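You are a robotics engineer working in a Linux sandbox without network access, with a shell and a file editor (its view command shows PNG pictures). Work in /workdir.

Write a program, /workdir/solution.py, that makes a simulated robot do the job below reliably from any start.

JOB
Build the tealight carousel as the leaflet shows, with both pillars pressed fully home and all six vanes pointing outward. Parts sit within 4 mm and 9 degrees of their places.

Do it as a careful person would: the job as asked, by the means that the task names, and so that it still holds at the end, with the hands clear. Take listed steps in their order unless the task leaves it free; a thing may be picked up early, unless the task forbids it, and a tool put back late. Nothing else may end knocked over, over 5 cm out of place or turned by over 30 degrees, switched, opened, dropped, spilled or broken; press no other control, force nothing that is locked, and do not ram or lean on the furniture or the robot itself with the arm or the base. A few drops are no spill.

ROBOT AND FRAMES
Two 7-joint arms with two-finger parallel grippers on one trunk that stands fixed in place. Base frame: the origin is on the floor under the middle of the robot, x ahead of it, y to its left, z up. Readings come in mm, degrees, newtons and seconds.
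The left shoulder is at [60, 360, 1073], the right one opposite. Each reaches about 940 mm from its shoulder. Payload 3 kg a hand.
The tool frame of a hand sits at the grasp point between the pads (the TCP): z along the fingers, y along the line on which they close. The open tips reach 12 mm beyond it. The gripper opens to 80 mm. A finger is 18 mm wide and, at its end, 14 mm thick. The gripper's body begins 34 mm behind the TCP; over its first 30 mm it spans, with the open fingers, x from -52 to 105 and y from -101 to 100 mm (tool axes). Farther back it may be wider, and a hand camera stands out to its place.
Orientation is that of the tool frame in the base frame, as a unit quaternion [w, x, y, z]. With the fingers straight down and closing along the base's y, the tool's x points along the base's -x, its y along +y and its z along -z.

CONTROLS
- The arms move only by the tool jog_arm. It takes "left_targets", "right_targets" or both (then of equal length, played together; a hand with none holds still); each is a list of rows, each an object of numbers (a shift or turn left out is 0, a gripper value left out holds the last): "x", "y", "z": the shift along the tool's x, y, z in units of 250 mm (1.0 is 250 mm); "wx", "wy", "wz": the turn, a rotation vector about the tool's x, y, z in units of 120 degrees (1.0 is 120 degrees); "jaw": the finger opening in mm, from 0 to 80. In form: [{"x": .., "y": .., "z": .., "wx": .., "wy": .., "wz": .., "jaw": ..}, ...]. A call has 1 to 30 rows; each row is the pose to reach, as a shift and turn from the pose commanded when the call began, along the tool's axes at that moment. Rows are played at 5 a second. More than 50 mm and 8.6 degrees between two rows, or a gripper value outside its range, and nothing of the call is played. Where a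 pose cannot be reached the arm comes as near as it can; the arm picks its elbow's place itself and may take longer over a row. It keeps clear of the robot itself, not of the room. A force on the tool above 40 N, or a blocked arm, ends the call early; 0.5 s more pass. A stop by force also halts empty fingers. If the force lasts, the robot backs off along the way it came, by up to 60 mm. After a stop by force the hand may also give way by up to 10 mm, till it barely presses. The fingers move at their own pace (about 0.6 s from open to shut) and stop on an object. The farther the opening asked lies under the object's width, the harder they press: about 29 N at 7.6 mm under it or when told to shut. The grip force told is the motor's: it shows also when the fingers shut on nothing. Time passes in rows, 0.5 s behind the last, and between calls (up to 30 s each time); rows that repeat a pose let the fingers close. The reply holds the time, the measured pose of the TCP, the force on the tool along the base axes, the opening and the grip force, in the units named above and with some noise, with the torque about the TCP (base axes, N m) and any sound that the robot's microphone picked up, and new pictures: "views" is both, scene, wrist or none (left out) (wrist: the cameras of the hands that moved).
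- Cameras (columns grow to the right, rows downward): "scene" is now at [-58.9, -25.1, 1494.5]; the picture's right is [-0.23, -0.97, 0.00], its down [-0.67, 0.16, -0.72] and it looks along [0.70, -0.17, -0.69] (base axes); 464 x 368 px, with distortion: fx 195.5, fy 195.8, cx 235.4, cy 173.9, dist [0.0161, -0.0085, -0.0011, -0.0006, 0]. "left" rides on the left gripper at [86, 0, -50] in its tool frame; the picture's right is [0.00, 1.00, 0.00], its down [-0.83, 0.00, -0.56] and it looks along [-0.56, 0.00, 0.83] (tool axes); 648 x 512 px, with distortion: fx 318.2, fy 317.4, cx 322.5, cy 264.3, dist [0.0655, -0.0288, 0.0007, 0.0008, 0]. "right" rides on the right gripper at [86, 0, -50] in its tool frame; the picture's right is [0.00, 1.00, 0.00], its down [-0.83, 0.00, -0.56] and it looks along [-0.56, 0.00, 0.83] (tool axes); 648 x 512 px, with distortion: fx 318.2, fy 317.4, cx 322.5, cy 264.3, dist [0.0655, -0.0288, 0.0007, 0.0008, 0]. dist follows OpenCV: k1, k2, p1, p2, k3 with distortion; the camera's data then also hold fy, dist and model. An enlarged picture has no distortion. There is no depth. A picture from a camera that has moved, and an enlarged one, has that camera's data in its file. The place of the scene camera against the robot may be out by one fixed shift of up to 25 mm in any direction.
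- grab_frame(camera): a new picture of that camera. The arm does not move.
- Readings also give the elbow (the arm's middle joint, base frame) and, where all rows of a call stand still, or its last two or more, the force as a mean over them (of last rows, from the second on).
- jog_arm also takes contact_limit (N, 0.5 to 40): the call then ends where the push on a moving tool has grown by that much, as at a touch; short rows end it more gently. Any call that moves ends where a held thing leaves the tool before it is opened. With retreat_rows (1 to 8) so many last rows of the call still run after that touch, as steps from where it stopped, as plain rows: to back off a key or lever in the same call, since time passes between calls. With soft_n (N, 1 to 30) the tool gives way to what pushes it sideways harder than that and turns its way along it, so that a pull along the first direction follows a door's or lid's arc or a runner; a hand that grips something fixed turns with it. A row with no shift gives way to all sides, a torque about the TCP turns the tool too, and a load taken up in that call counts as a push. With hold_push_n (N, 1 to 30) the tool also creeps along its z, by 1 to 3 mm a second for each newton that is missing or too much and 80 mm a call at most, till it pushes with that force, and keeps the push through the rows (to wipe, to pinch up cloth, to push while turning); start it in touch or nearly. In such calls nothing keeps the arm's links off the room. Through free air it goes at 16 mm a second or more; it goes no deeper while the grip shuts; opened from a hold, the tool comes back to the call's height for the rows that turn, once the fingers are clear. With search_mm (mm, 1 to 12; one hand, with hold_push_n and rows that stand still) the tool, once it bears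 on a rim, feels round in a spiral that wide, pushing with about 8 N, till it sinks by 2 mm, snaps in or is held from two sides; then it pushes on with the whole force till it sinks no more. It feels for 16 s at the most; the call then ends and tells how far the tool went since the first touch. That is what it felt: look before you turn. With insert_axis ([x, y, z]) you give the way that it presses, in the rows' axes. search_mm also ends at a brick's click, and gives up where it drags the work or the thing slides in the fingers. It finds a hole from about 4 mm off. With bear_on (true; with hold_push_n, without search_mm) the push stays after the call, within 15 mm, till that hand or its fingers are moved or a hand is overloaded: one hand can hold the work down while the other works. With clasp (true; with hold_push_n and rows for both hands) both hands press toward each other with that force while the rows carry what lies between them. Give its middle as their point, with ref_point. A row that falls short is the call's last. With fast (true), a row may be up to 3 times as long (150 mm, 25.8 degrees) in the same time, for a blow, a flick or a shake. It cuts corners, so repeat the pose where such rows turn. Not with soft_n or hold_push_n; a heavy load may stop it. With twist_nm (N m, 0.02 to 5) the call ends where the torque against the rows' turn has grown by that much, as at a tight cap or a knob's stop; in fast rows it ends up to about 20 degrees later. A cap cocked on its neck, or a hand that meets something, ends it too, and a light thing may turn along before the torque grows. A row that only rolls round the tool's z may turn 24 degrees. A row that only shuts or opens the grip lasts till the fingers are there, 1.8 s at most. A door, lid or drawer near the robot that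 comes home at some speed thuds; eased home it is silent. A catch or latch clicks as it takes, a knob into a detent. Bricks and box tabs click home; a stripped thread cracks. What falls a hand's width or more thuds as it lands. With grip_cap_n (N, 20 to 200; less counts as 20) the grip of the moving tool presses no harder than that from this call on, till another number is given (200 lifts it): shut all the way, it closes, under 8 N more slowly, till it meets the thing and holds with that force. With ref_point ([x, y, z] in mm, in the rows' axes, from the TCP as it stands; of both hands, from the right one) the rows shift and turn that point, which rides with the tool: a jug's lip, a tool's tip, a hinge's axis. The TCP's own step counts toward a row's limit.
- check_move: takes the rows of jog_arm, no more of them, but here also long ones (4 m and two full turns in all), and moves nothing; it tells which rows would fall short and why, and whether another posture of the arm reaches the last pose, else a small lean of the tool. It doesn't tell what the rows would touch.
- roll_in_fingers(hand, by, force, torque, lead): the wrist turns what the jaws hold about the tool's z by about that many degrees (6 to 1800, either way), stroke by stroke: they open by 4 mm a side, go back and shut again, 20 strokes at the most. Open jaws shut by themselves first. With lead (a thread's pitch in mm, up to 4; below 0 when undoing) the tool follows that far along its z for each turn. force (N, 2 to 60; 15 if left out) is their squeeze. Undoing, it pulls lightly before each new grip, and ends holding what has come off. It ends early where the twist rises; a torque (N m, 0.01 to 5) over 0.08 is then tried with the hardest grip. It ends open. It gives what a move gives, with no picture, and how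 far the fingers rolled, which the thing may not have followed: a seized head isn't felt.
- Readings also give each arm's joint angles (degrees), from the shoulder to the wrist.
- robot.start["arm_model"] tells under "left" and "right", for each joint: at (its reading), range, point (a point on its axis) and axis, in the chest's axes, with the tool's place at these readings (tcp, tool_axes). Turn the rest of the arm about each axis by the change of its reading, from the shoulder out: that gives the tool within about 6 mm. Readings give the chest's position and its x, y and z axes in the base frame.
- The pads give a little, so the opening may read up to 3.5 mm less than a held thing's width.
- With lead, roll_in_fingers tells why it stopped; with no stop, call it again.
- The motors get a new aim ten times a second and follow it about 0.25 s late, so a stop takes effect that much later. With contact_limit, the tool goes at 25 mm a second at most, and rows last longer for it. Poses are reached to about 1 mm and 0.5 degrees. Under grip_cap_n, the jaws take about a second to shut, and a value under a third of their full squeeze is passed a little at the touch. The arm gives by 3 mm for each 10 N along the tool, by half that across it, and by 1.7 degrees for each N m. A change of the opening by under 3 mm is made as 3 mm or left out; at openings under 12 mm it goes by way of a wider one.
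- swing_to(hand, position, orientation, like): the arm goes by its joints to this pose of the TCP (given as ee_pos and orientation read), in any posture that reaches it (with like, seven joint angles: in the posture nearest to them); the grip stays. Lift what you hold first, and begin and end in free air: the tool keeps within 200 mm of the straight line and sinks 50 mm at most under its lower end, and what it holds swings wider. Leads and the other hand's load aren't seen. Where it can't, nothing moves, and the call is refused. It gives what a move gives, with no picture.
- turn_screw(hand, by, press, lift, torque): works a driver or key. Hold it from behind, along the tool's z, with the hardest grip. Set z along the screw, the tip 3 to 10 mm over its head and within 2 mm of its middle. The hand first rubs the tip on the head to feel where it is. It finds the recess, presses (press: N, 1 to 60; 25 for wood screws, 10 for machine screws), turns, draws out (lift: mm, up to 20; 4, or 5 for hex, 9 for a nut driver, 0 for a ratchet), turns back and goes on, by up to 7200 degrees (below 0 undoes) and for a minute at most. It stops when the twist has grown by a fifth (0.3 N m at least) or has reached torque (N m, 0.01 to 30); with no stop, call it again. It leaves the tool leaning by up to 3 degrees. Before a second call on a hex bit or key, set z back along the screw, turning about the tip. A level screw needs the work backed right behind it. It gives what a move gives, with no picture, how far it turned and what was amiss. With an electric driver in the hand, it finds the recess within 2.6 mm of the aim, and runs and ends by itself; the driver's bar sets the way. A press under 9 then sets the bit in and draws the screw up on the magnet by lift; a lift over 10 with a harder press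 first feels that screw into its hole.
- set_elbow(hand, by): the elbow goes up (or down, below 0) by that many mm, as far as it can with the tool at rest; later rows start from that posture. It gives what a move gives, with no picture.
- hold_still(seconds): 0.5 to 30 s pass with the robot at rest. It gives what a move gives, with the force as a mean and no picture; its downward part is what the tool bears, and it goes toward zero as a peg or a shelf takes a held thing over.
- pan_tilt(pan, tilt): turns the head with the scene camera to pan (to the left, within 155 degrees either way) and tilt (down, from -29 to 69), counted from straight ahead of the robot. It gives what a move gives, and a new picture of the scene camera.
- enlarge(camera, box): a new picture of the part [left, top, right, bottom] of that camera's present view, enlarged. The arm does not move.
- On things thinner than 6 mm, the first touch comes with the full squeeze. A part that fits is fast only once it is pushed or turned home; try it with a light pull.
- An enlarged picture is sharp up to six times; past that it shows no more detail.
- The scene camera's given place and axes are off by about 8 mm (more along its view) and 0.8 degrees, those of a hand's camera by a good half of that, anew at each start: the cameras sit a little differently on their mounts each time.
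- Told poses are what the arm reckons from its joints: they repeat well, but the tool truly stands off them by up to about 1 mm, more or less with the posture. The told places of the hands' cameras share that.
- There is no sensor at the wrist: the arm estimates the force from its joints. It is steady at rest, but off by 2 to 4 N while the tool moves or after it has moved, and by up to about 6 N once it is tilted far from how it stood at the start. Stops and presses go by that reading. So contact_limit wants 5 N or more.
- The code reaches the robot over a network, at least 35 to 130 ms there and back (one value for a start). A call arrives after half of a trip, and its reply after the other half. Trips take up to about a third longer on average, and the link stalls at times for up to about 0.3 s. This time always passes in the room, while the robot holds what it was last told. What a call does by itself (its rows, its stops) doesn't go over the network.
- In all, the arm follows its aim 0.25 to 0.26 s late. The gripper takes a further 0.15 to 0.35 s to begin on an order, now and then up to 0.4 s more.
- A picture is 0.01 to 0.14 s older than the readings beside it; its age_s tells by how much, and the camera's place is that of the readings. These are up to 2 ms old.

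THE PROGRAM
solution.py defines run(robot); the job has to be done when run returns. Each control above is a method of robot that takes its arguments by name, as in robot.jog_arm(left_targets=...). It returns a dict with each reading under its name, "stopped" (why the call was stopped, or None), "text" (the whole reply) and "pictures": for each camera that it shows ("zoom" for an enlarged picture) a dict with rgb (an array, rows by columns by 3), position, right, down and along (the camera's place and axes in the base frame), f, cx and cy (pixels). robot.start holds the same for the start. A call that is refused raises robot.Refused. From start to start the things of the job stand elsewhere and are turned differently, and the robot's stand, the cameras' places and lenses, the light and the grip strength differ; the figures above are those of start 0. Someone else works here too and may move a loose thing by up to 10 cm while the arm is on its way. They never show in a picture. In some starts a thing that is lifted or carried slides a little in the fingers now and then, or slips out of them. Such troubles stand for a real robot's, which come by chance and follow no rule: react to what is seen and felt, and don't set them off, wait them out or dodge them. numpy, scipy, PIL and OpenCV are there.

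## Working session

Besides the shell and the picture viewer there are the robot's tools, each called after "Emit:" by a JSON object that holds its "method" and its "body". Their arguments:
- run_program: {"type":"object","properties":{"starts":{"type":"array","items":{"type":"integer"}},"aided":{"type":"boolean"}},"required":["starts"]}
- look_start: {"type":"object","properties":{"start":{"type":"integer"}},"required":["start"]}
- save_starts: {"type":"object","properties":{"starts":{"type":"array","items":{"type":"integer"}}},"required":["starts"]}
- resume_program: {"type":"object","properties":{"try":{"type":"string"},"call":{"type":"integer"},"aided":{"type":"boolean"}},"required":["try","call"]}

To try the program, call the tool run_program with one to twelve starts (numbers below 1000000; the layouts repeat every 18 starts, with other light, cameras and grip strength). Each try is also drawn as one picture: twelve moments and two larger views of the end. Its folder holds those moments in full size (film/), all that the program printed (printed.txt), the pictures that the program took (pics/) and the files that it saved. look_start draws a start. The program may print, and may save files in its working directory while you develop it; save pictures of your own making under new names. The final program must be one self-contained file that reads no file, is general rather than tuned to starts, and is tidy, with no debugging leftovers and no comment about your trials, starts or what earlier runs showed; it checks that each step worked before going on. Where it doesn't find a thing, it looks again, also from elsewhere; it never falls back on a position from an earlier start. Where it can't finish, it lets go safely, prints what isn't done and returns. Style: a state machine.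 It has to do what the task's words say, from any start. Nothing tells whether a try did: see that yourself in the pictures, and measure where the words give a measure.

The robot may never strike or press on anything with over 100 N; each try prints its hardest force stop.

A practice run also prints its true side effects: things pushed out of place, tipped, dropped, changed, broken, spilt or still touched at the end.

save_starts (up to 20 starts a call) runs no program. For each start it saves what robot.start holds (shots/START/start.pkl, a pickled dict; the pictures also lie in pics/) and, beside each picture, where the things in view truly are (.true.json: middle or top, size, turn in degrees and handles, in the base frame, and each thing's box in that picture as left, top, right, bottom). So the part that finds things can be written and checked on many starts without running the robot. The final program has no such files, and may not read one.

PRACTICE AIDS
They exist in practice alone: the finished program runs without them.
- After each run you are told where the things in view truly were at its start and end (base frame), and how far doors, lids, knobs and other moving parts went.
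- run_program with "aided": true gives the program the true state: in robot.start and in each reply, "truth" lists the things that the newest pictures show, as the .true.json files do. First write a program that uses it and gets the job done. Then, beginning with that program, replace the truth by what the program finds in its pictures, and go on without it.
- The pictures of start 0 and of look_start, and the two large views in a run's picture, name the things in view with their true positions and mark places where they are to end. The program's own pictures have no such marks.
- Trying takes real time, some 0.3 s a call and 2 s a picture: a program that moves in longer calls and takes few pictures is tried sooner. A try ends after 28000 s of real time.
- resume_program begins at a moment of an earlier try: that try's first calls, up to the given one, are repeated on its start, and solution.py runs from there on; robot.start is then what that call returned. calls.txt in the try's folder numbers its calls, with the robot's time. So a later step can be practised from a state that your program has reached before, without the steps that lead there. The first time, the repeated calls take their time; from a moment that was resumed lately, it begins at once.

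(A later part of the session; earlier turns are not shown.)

View /workdir/pics/m.png

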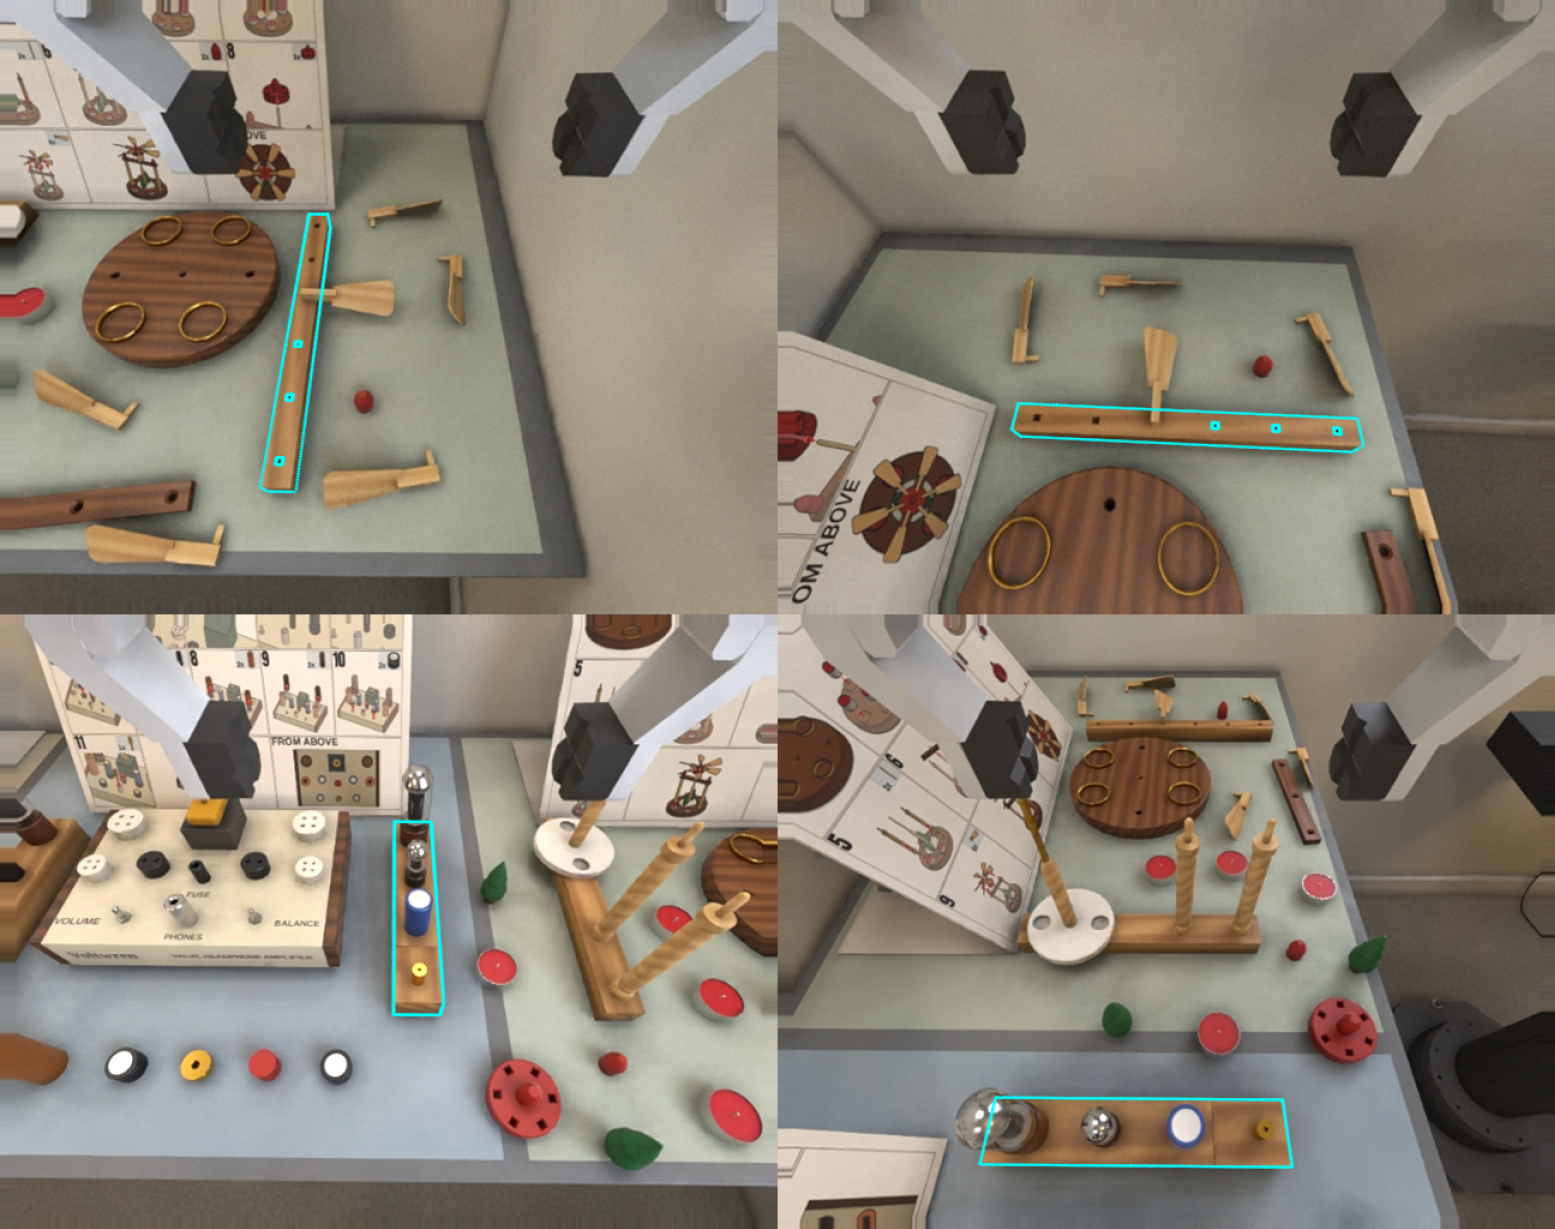

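```bash
cd /workdir && ls -la . src dev && cat build.py
```

```text
.:
total 56
drwxr-xr-x  9 agent agent 4096 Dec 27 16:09 .
drwxr-xr-x 22 root  root  4096 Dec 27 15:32 ..
-rw-r--r--  1 agent agent  178 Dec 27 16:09 build.py
drwxr-xr-x  2 agent agent 4096 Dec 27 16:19 dev
drwxr-xr-x  2 agent agent 4096 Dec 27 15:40 pics
drwxr-xr-x 26 agent agent 4096 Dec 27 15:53 runs
drwxr-xr-x 20 agent agent 4096 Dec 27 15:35 shots
-rw-r--r--  1 agent agent 6306 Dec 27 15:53 solution.py
drwxr-xr-x  2 agent agent 4096 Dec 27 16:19 src
drwxr-xr-x  3 agent agent 4096 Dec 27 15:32 start0
drwxr-xr-x  2 agent agent 4096 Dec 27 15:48 surv
-rw-r--r--  1 agent agent  697 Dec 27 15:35 tab.py

dev:
total 27632
drwxr-xr-x 2 agent agent     4096 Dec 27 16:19 .
drwxr-xr-x 9 agent agent     4096 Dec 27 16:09 ..
-rw-r--r-- 1 agent agent     1778 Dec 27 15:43 ba.py
-rw-r--r-- 1 agent agent     1158 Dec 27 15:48 bal.py
-rw-r--r-- 1 agent agent    38875 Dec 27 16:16 cal18.pkl
-rw-r--r-- 1 agent agent 28148152 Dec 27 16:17 col.pkl
-rw-r--r-- 1 agent agent     4677 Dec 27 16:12 dims.py
-rw-r--r-- 1 agent agent      669 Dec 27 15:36 e1.py
-rw-r--r-- 1 agent agent     1724 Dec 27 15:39 e2.py
-rw-r--r-- 1 agent agent     1029 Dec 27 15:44 e3.py
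-rw-r--r-- 1 agent agent      673 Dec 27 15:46 e4.py
-rw-r--r-- 1 agent agent     2849 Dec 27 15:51 e5.py
-rw-r--r-- 1 agent agent     2438 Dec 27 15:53 e6.py
-rw-r--r-- 1 agent agent     1317 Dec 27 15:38 kin.py
-rw-r--r-- 1 agent agent     3522 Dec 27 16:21 lib.py
-rw-r--r-- 1 agent agent     3868 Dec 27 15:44 lib0.py
-rw-r--r-- 1 agent agent     1904 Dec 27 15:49 meas.py
-rw-r--r-- 1 agent agent      837 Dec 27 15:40 mont.py
-rw-r--r-- 1 agent agent      649 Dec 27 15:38 t1.py
-rw-r--r-- 1 agent agent      564 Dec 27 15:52 t2.py
-rw-r--r-- 1 agent agent      793 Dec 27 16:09 t3.py
-rw-r--r-- 1 agent agent      905 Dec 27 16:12 t4.py
-rw-r--r-- 1 agent agent     1049 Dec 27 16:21 t5.py
-rw-r--r-- 1 agent agent      739 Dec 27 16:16 t6.py
-rw-r--r-- 1 agent agent     2964 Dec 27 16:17 t7.py
-rw-r--r-- 1 agent agent     1884 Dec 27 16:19 t8.py

src:
total 48
drwxr-xr-x 2 agent agent  4096 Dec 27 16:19 .
drwxr-xr-x 9 agent agent  4096 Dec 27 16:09 ..
-rw-r--r-- 1 agent agent  7319 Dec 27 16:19 a_geometry.py
-rw-r--r-- 1 agent agent  8772 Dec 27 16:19 b_parts.py
-rw-r--r-- 1 agent agent 11512 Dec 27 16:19 c_vision.py
-rw-r--r-- 1 agent agent  8188 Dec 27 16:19 d_search.py
import glob,sys
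t='\n\n'.join(open(f).read() for f in sorted(glob.glob('/workdir/src/*.py'))+sys.argv[1:])
open('/workdir/solution.py','w').write(t)
print(t.count('\n'),'lines')
```

```bash
cd /workdir && cat src/a_geometry.py src/b_parts.py
```

```text
"""Builds the tealight carousel of the leaflet with a two-armed robot.

Every part has a model made of convex lumps. The models are found in the pictures of the hand cameras by their
colour and then fitted to their edges. A planner picks, for the part as it lies, a grasp that also serves at its
place, with a hand-over or a stop on the table where no single grasp does. Before each insertion both cameras
measure the held part against its seat; the insertion itself is guarded by force, and its result is looked at.

Lengths are in mm, angles in degrees, forces in newtons. Poses are 4 x 4 matrices in the robot's base frame, and most
functions also take stacks of them.
"""
import functools
import itertools
from collections import namedtuple

import cv2
import numpy as np
from scipy import ndimage
from scipy.spatial import ConvexHull
from scipy.spatial.transform import Rotation

# ---------------------------------------------------------------------------------------------------------------------
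# Geometry
# ---------------------------------------------------------------------------------------------------------------------

X, Y, Z = np.eye(3)
HERE = np.eye(4)
inverse = np.linalg.inv


def length(vectors):
    return np.linalg.norm(vectors, axis=-1)


def unit(vectors):
    return vectors / np.maximum(length(vectors), 1e-9)[..., None]


def shift(offsets):
    offsets = np.asarray(offsets, float)
    poses = np.tile(HERE, offsets.shape[:-1] + (1, 1))
    poses[..., :3, 3] = offsets
    return poses


def turn(rotvecs):
    rotvecs = np.asarray(rotvecs, float)
    poses = np.tile(HERE, rotvecs.shape[:-1] + (1, 1))
    matrices = Rotation.from_rotvec(rotvecs.reshape(-1, 3), degrees=True).as_matrix()
    poses[..., :3, :3] = matrices.reshape(rotvecs.shape[:-1] + (3, 3))
    return poses


def about(axis, degrees):
    return turn(np.multiply.outer(degrees, axis))


def frame(x, y, z, origin=(0, 0, 0)):
    pose = shift(origin)
    pose[:3, :3] = Rotation.from_matrix(np.column_stack([x, y, z])).as_matrix()
    return pose


def rotvec(poses):
    matrices = poses[..., :3, :3]
    return Rotation.from_matrix(matrices.reshape(-1, 3, 3)).as_rotvec(degrees=True).reshape(matrices.shape[:-1])


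def origin(poses):
    return poses[..., :3, 3]


def heading(poses):
    return np.degrees(np.arctan2(poses[..., 1, 0], poses[..., 0, 0]))


def angle(a, b):
    return np.degrees(np.arccos(np.clip((unit(a) * unit(b)).sum(-1), -1, 1)))


def carry(poses, points):
    """The points, given in the frame of each pose, in the frame that the poses are given in."""
    return np.atleast_2d(points) @ poses[..., :3, :3].swapaxes(-1, -2) + poses[..., None, :3, 3]


def nudged(poses, steps):
    """The poses shifted by steps[:3] and turned by steps[3:] about their own origins, along the outer axes."""
    moved = turn(steps[..., 3:]) @ poses
    moved[..., :3, 3] = origin(poses) + steps[..., :3]
    return moved


def step_between(start, goal):
    """The step that nudges the start onto the goal."""
    return np.concatenate([origin(goal) - origin(start), rotvec(goal @ inverse(start))], axis=-1)


def circle(radius, z, centre=(0, 0), corners=32):
    a = np.linspace(0, 2 * np.pi, corners, endpoint=False)
    return np.column_stack([centre[0] + radius * np.cos(a), centre[1] + radius * np.sin(a), np.full(corners, z)])


class Solid(namedtuple("Solid", "pose half rounding")):
    """A box whose edges along z may be rounded, up to a cylinder. Clearances are measured to these."""

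    def distance(self, points):
        q = np.abs((points - origin(self.pose)) @ self.pose[:3, :3]) - self.half
        x, y, z = q[..., 0] + self.rounding, q[..., 1] + self.rounding, q[..., 2]
        side = np.hypot(np.maximum(x, 0), np.maximum(y, 0)) + np.minimum(np.maximum(x, y), 0) - self.rounding
        return np.hypot(np.maximum(side, 0), np.maximum(z, 0)) + np.minimum(np.maximum(side, z), 0)

    def at(self, pose):
        return self._replace(pose=pose @ self.pose)


class Lump:
    """A convex piece of one colour: the hull of some points, which are given in the frame of the pose."""

    def __init__(self, points, colour=None, pose=HERE, round_=False):
        low, high = points.min(0), points.max(0)
        half = (high - low) / 2
        self.solid = Solid(pose @ shift(low + half), half, half[:2].min() if round_ else 0)
        self.colour = colour
        hull = ConvexHull(carry(pose, points))
        self.corners = hull.points[hull.vertices]
        self.triangles = hull.points[hull.simplices]
        self.planes = np.unique(hull.equations.round(5), axis=0)
        self.centre, self.radius, self.volume = origin(self.solid.pose), length(half), hull.volume
        normals = hull.equations[:, :3]
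        face, k = np.nonzero(hull.neighbors > np.arange(len(normals))[:, None])
        other = hull.neighbors[face, k]
        bent = (normals[face] * normals[other]).sum(1) < 0.99999
        face, k, other = face[bent], k[bent], other[bent]
        self.edges = np.stack([self.triangles[face, (k + 1) % 3], self.triangles[face, (k + 2) % 3]], axis=1)
        self.edge_normals = np.stack([normals[face], normals[other]], axis=1)

    def skin(self, spacing):
        """Points on the surface, about that far apart."""
        points = [self.corners]
        for triangle in self.triangles:
            n = int(length(triangle - np.roll(triangle, 1, 0)).max() / spacing) + 1
            i, j = np.triu_indices(n + 1)
            points.append(np.column_stack([i, j - i, n - j]) @ triangle / n)
        points = np.concatenate(points)
        return points[np.unique(np.floor(points / spacing), axis=0, return_index=True)[1]]

    def crossing(self, eye, points):
        """Where the rays from the eye through the points enter and leave the lump: 0 at the eye, 1 at the point."""
        slope = (points - eye) @ self.planes[:, :3].T
        slope[np.abs(slope) < 1e-9] = 1e-9
        t = -(self.planes[:, :3] @ eye + self.planes[:, 3]) / slope
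        return np.where(slope < 0, t, 0).max(1), np.where(slope > 0, t, np.inf).min(1)


def box(xs, ys, zs, colour=None, pose=HERE):
    return Lump(np.array(list(itertools.product(xs, ys, zs)), float), colour, pose)


def lathe(profile, colour=None, centre=(0, 0), corners=32, pose=HERE):
    """A turned piece; the profile lists (radius, height)."""
    return Lump(np.concatenate([circle(r, z, centre, corners) for r, z in profile]), colour, pose, round_=True)


Cloud = namedtuple("Cloud", "points radius")


def clearance(clouds, poses, solids, cap=15.0):
    """For each pose, the gap between the clouds of balls that it carries and the nearest solid, up to the cap."""
    gaps = np.full(len(poses), cap)
    if not len(poses):
        return gaps
    centres = np.array([cloud.points.mean(0) for cloud in clouds])
    reaches = np.array([length(cloud.points - c).max() + cloud.radius for cloud, c in zip(clouds, centres)])
    centres = carry(poses, centres)
    for solid in solids:
        close = solid.distance(centres) - reaches < np.where(gaps > -2, gaps, -np.inf)[:, None]
        for i in np.flatnonzero(close.any(0)):
            near = close[:, i]
            found = solid.distance(carry(poses[near], clouds[i].points)).min(1) - clouds[i].radius
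            gaps[near] = np.minimum(gaps[near], found)
    return gaps
# ---------------------------------------------------------------------------------------------------------------------
# Models of the parts, of the bench and of the hands
# ---------------------------------------------------------------------------------------------------------------------


class Mark:
    """A closed outline on a face of a lump: the mouth of a chamfered hole, or a patch of colour."""

    def __init__(self, loop, colour, chamfer=0.0, up=1):
        self.colour, self.centre = colour, loop.mean(0)
        edges = np.stack([loop, np.roll(loop, -1, 0)], axis=1)
        normal = np.tile(up * Z, (len(loop), 1))
        self.edges, self.must_face, self.must_not_face = edges, normal, -normal
        if chamfer:
            inward = unit(self.centre - edges.mean(1))
            width = length(self.centre - edges.mean(1)).mean()
            mouth = self.centre + (edges - self.centre) * (1 + chamfer / width)
            self.edges = np.concatenate([edges - chamfer * up * Z, mouth])
            self.must_face = np.concatenate([inward + normal, normal])
            self.must_not_face = np.concatenate([-normal, inward + normal])


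def hole(radius, z, centre=(0, 0), chamfer=1.0, up=1):
    return Mark(circle(radius, z, centre, 24), "shade", chamfer, up)


def square_hole(side, pose, chamfer=1.0):
    corners = np.array([(1, 1, 0), (-1, 1, 0), (-1, -1, 0), (1, -1, 0)]) * side / 2
    return Mark(carry(pose, corners), "shade", chamfer)


class Shape:
    """A kind of thing. It is the same after a turn about its z by 360 / symmetry degrees; 0 stands for round."""

    def __init__(self, name, lumps, marks=(), symmetry=1, stands=(HERE,)):
        self.name, self.lumps, self.marks, self.symmetry, self.stands = name, lumps, marks, symmetry, stands
        self.pieces = [lump for lump in lumps if lump.colour] + list(marks)
        self.colours = np.array([piece.colour for piece in self.pieces])
        self.corners = np.concatenate([lump.corners for lump in lumps])
        self.centre = (self.corners.min(0) + self.corners.max(0)) / 2
        self.radius = length(self.corners - self.centre).max()
        self.solids = [lump.solid for lump in lumps]

    def clouds(self):
        return [Cloud(lump.skin(max(2.0, lump.radius / 10)), 0) for lump in self.lumps]

    def rests(self):
        """The poses in which it lies on a level top at z = 0, or stands in its rack."""
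        weight = np.average([lump.corners.mean(0) for lump in self.lumps], 0, [lump.volume for lump in self.lumps])
        hull, poses = ConvexHull(self.corners), {}
        for plane, triangle in zip(hull.equations, self.corners[hull.simplices]):
            down = plane[:3]
            sides = np.cross(np.roll(triangle, -1, 0) - triangle, weight - triangle) @ down
            if sides.min() > -1e-6 or sides.max() < 1e-6:
                key = tuple(np.round(down * 8)) if self.symmetry == 1 else round(down[2] * 8)
                level = frame(*Rotation.align_vectors([-Z], [down])[0].as_matrix().T)
                poses[key] = shift(-carry(level, self.corners)[:, 2].min() * Z) @ level
        return np.array(list(self.stands) + list(poses.values()))

    def dots(self):
        """Points spread over the coloured surfaces, by colour."""
        found = {}
        for piece in self.pieces:
            if isinstance(piece, Lump):
                points = piece.skin(self.radius / 14)
                points = points - 0.5 * unit(points - piece.centre)
            else:
                points = piece.centre + np.concatenate([(piece.edges[:, 0] - piece.centre) * k for k in (0.95, 0.5)])
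            if piece.colour not in ("shade", "metal"):
                found.setdefault(piece.colour, []).append(points)
        rng = np.random.default_rng(0)
        found = {colour: rng.permutation(np.concatenate(points)) for colour, points in found.items()}
        weights = {colour: len(points) ** 0.5 for colour, points in found.items()}
        return {colour: found[colour][:int(64 * w / sum(weights.values()))] for colour, w in weights.items()}


class Body:
    """A thing at a pose."""

    def __init__(self, shape, pose):
        self.shape, self.pose = shape, pose

    @property
    def centre(self):
        return carry(self.pose, self.shape.centre)[0]

    @property
    def solids(self):
        return [solid.at(self.pose) for solid in self.shape.solids]


PILLAR_RACK_TOP, VANE_RACK_TOP = 24.0, 20.0
BASE_TOP = 24.3
RINGS = [(x, y) for x in (-40.0, 40.0) for y in (-61.0, 61.0)]
PILLAR_X = 72.0
BASE = Shape(
    "base",
    [lathe([(98, 1), (99.7, 3.8), (99.7, BASE_TOP - 2), (97.4, BASE_TOP)], "walnut", corners=48)]
    + [lathe([(21.7, BASE_TOP), (21.7, BASE_TOP + 5.5)], "brass", ring) for ring in RINGS],
    [hole(3, BASE_TOP, (0, 0), 1.5)] + [hole(4.05, BASE_TOP, (x, 0), 1.5) for x in (-PILLAR_X, PILLAR_X)],
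    symmetry=2)

CUP_TOP = 14.5
TEALIGHT = Shape(
    "tealight",
    [lathe([(19, 0), (19, CUP_TOP)], "metal"), lathe([(0.7, CUP_TOP), (0.7, 16)], corners=8)],
    [Mark(circle(18.6, CUP_TOP), "red")],
    symmetry=0)

DISC_TOP, TREE_X, SPINDLE_TOP = 32.5, 30.0, 210.0
TURNTABLE = Shape(
    "turntable",
    [lathe([(43, DISC_TOP - 9), (44, DISC_TOP - 8), (44, DISC_TOP - 1), (43, DISC_TOP)], "white", corners=48),
     lathe([(7, DISC_TOP), (7, 117.7), (3.6, 127)], "wood"),
     lathe([(2.8, 127), (2.8, SPINDLE_TOP - 2.3), (1.5, SPINDLE_TOP)], "brass", corners=16),
     lathe([(1.5, 0), (2.8, 2), (2.8, DISC_TOP - 9)], "brass", corners=16)],
    [hole(9, DISC_TOP, (x, 0), 0.8) for x in (-TREE_X, TREE_X)],
    symmetry=2)

TREE = Shape(
    "tree",
    [lathe([(13.4, 13.3), (13.4, 23), (8.4, 31)], "green"),
     lathe([(10.5, 31), (10.5, 37.3), (5.6, 46)], "green"),
     lathe([(7.4, 46), (0.3, 63.3)], "green"),
     lathe([(7.8, 0), (8.6, 0.8), (8.6, 13.3)], "walnut")],
    symmetry=0)

PILLAR_HEIGHT = 128.0
PILLAR = Shape(
    "pillar",
    [lathe([(6.9, 11), (8, 18), (8, 110), (7, 117)], "wood"),
     lathe([(9.5, 0), (9.5, 7.8), (7.7, 11)], "wood"),
     lathe([(7.4, 117), (9.5, 120.3), (9.5, PILLAR_HEIGHT)], "wood"),
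     lathe([(3, PILLAR_HEIGHT), (3, 149), (1.7, 150.3)], "wood", corners=16),
     lathe([(2.6, -17.8), (4, -16.4), (4, 0)], "wood", corners=16)],
    symmetry=0, stands=[shift(PILLAR_RACK_TOP * Z)])

BEAM_TOP = 10.0
BEAM = Shape(
    "beam",
    [box((-86, 86), (-10.8, 10.8), (0, BEAM_TOP), "walnut")],
    [hole(3.3, z, (x, 0), 1.8, up) for x in (-PILLAR_X, 0, PILLAR_X) for z, up in ((BEAM_TOP, 1), (0, -1))],
    symmetry=2)

FINIAL = Shape("finial", [lathe([(9, 0), (9, 12.9), (8, 18), (3, 26)], "red")], symmetry=0)

HUB_TOP = 16.0
VANE_SEATS = about(Z, np.arange(0, 360, 60.0)) @ shift((22, 0, HUB_TOP))
HUB = Shape(
    "hub",
    [lathe([(28, 0), (29, 1), (29, HUB_TOP - 1), (28, HUB_TOP)], "red", corners=48),
     lathe([(8, HUB_TOP), (8, 34), (4, 40)], "red")],
    [square_hole(5.2, seat) for seat in VANE_SEATS],
    symmetry=6)

BLADE = shift((0, 0, 6.3)) @ about(X, 28.0)
BLADE_EDGE = [(32, 10.3), (83, 18.8), (87.3, 16.7), (89.8, 12.4)]
VANE = Shape(
    "vane",
    [Lump(np.array([(x, s * y, z) for x, y in BLADE_EDGE for s in (-1, 1) for z in (-0.9, 0.9)]), "wood", BLADE),
     box((-3.8, 35), (-3.25, 3.25), (0, 12.8), "wood"),
     box((-2.35, 2.35), (-2.35, 2.35), (-13, 0), "wood")],
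    stands=[shift(VANE_RACK_TOP * Z) @ about(Y, 3.5)])

PILLAR_RACK = Shape(
    "pillar rack",
    [box((-124, 124), (-17.5, 17.5), (0, PILLAR_RACK_TOP), "wood")],
    symmetry=2)

VANE_RACK = Shape(
    "vane rack",
    [box((-155, 155), (-11, 11), (0, VANE_RACK_TOP), "wood")],
    symmetry=2)

PAD_TIP = 12.0
PALM = [box((-20, 20), (-101, 101), (-105, -34)),
        box((-53, -20), (-16, 16), (-78, -44)),
        lathe([(44, -270), (44, -105)], corners=16),
        box((-25, 25), (-92, 60), (-150, -105))]
CAMERA_MOUNT = [box((73, 107), (-14, 14), (-78, -45)),
                box((-35, 35), (-8, 8), (-7, 7), pose=shift((50, 0, -82)) @ about(Y, -24.0))]


def finger(side, opening):
    pose = about(Z, 90.0 - 90 * side) @ shift((0, opening / 2, 0))
    return [box((-9, 9), (0, 14), (-5.5, PAD_TIP), pose=pose),
            box((-10, 10), (-4, 4), (-11, 11), pose=pose @ shift((0, 16, -14)) @ about(X, 30.0)),
            box((-10.5, 10.5), (9, 26), (-34, -22), pose=pose)]


@functools.cache
def hand_shape(opening, camera=True):
    return Shape("hand", finger(1, opening) + finger(-1, opening) + PALM + CAMERA_MOUNT * camera)


PAD_EDGE = [(9.2, -5), (9.2, 5.6), (8.1, 10.1), (5.6, PAD_TIP)]
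OPEN_PADS = Shape("pads", [
    Lump(np.array([(s * x, y, z) for x, z in PAD_EDGE for s in (-1, 1) for y in (40, 48.9)]), "black", about(Z, side))
    for side in (0.0, 180.0)])
```

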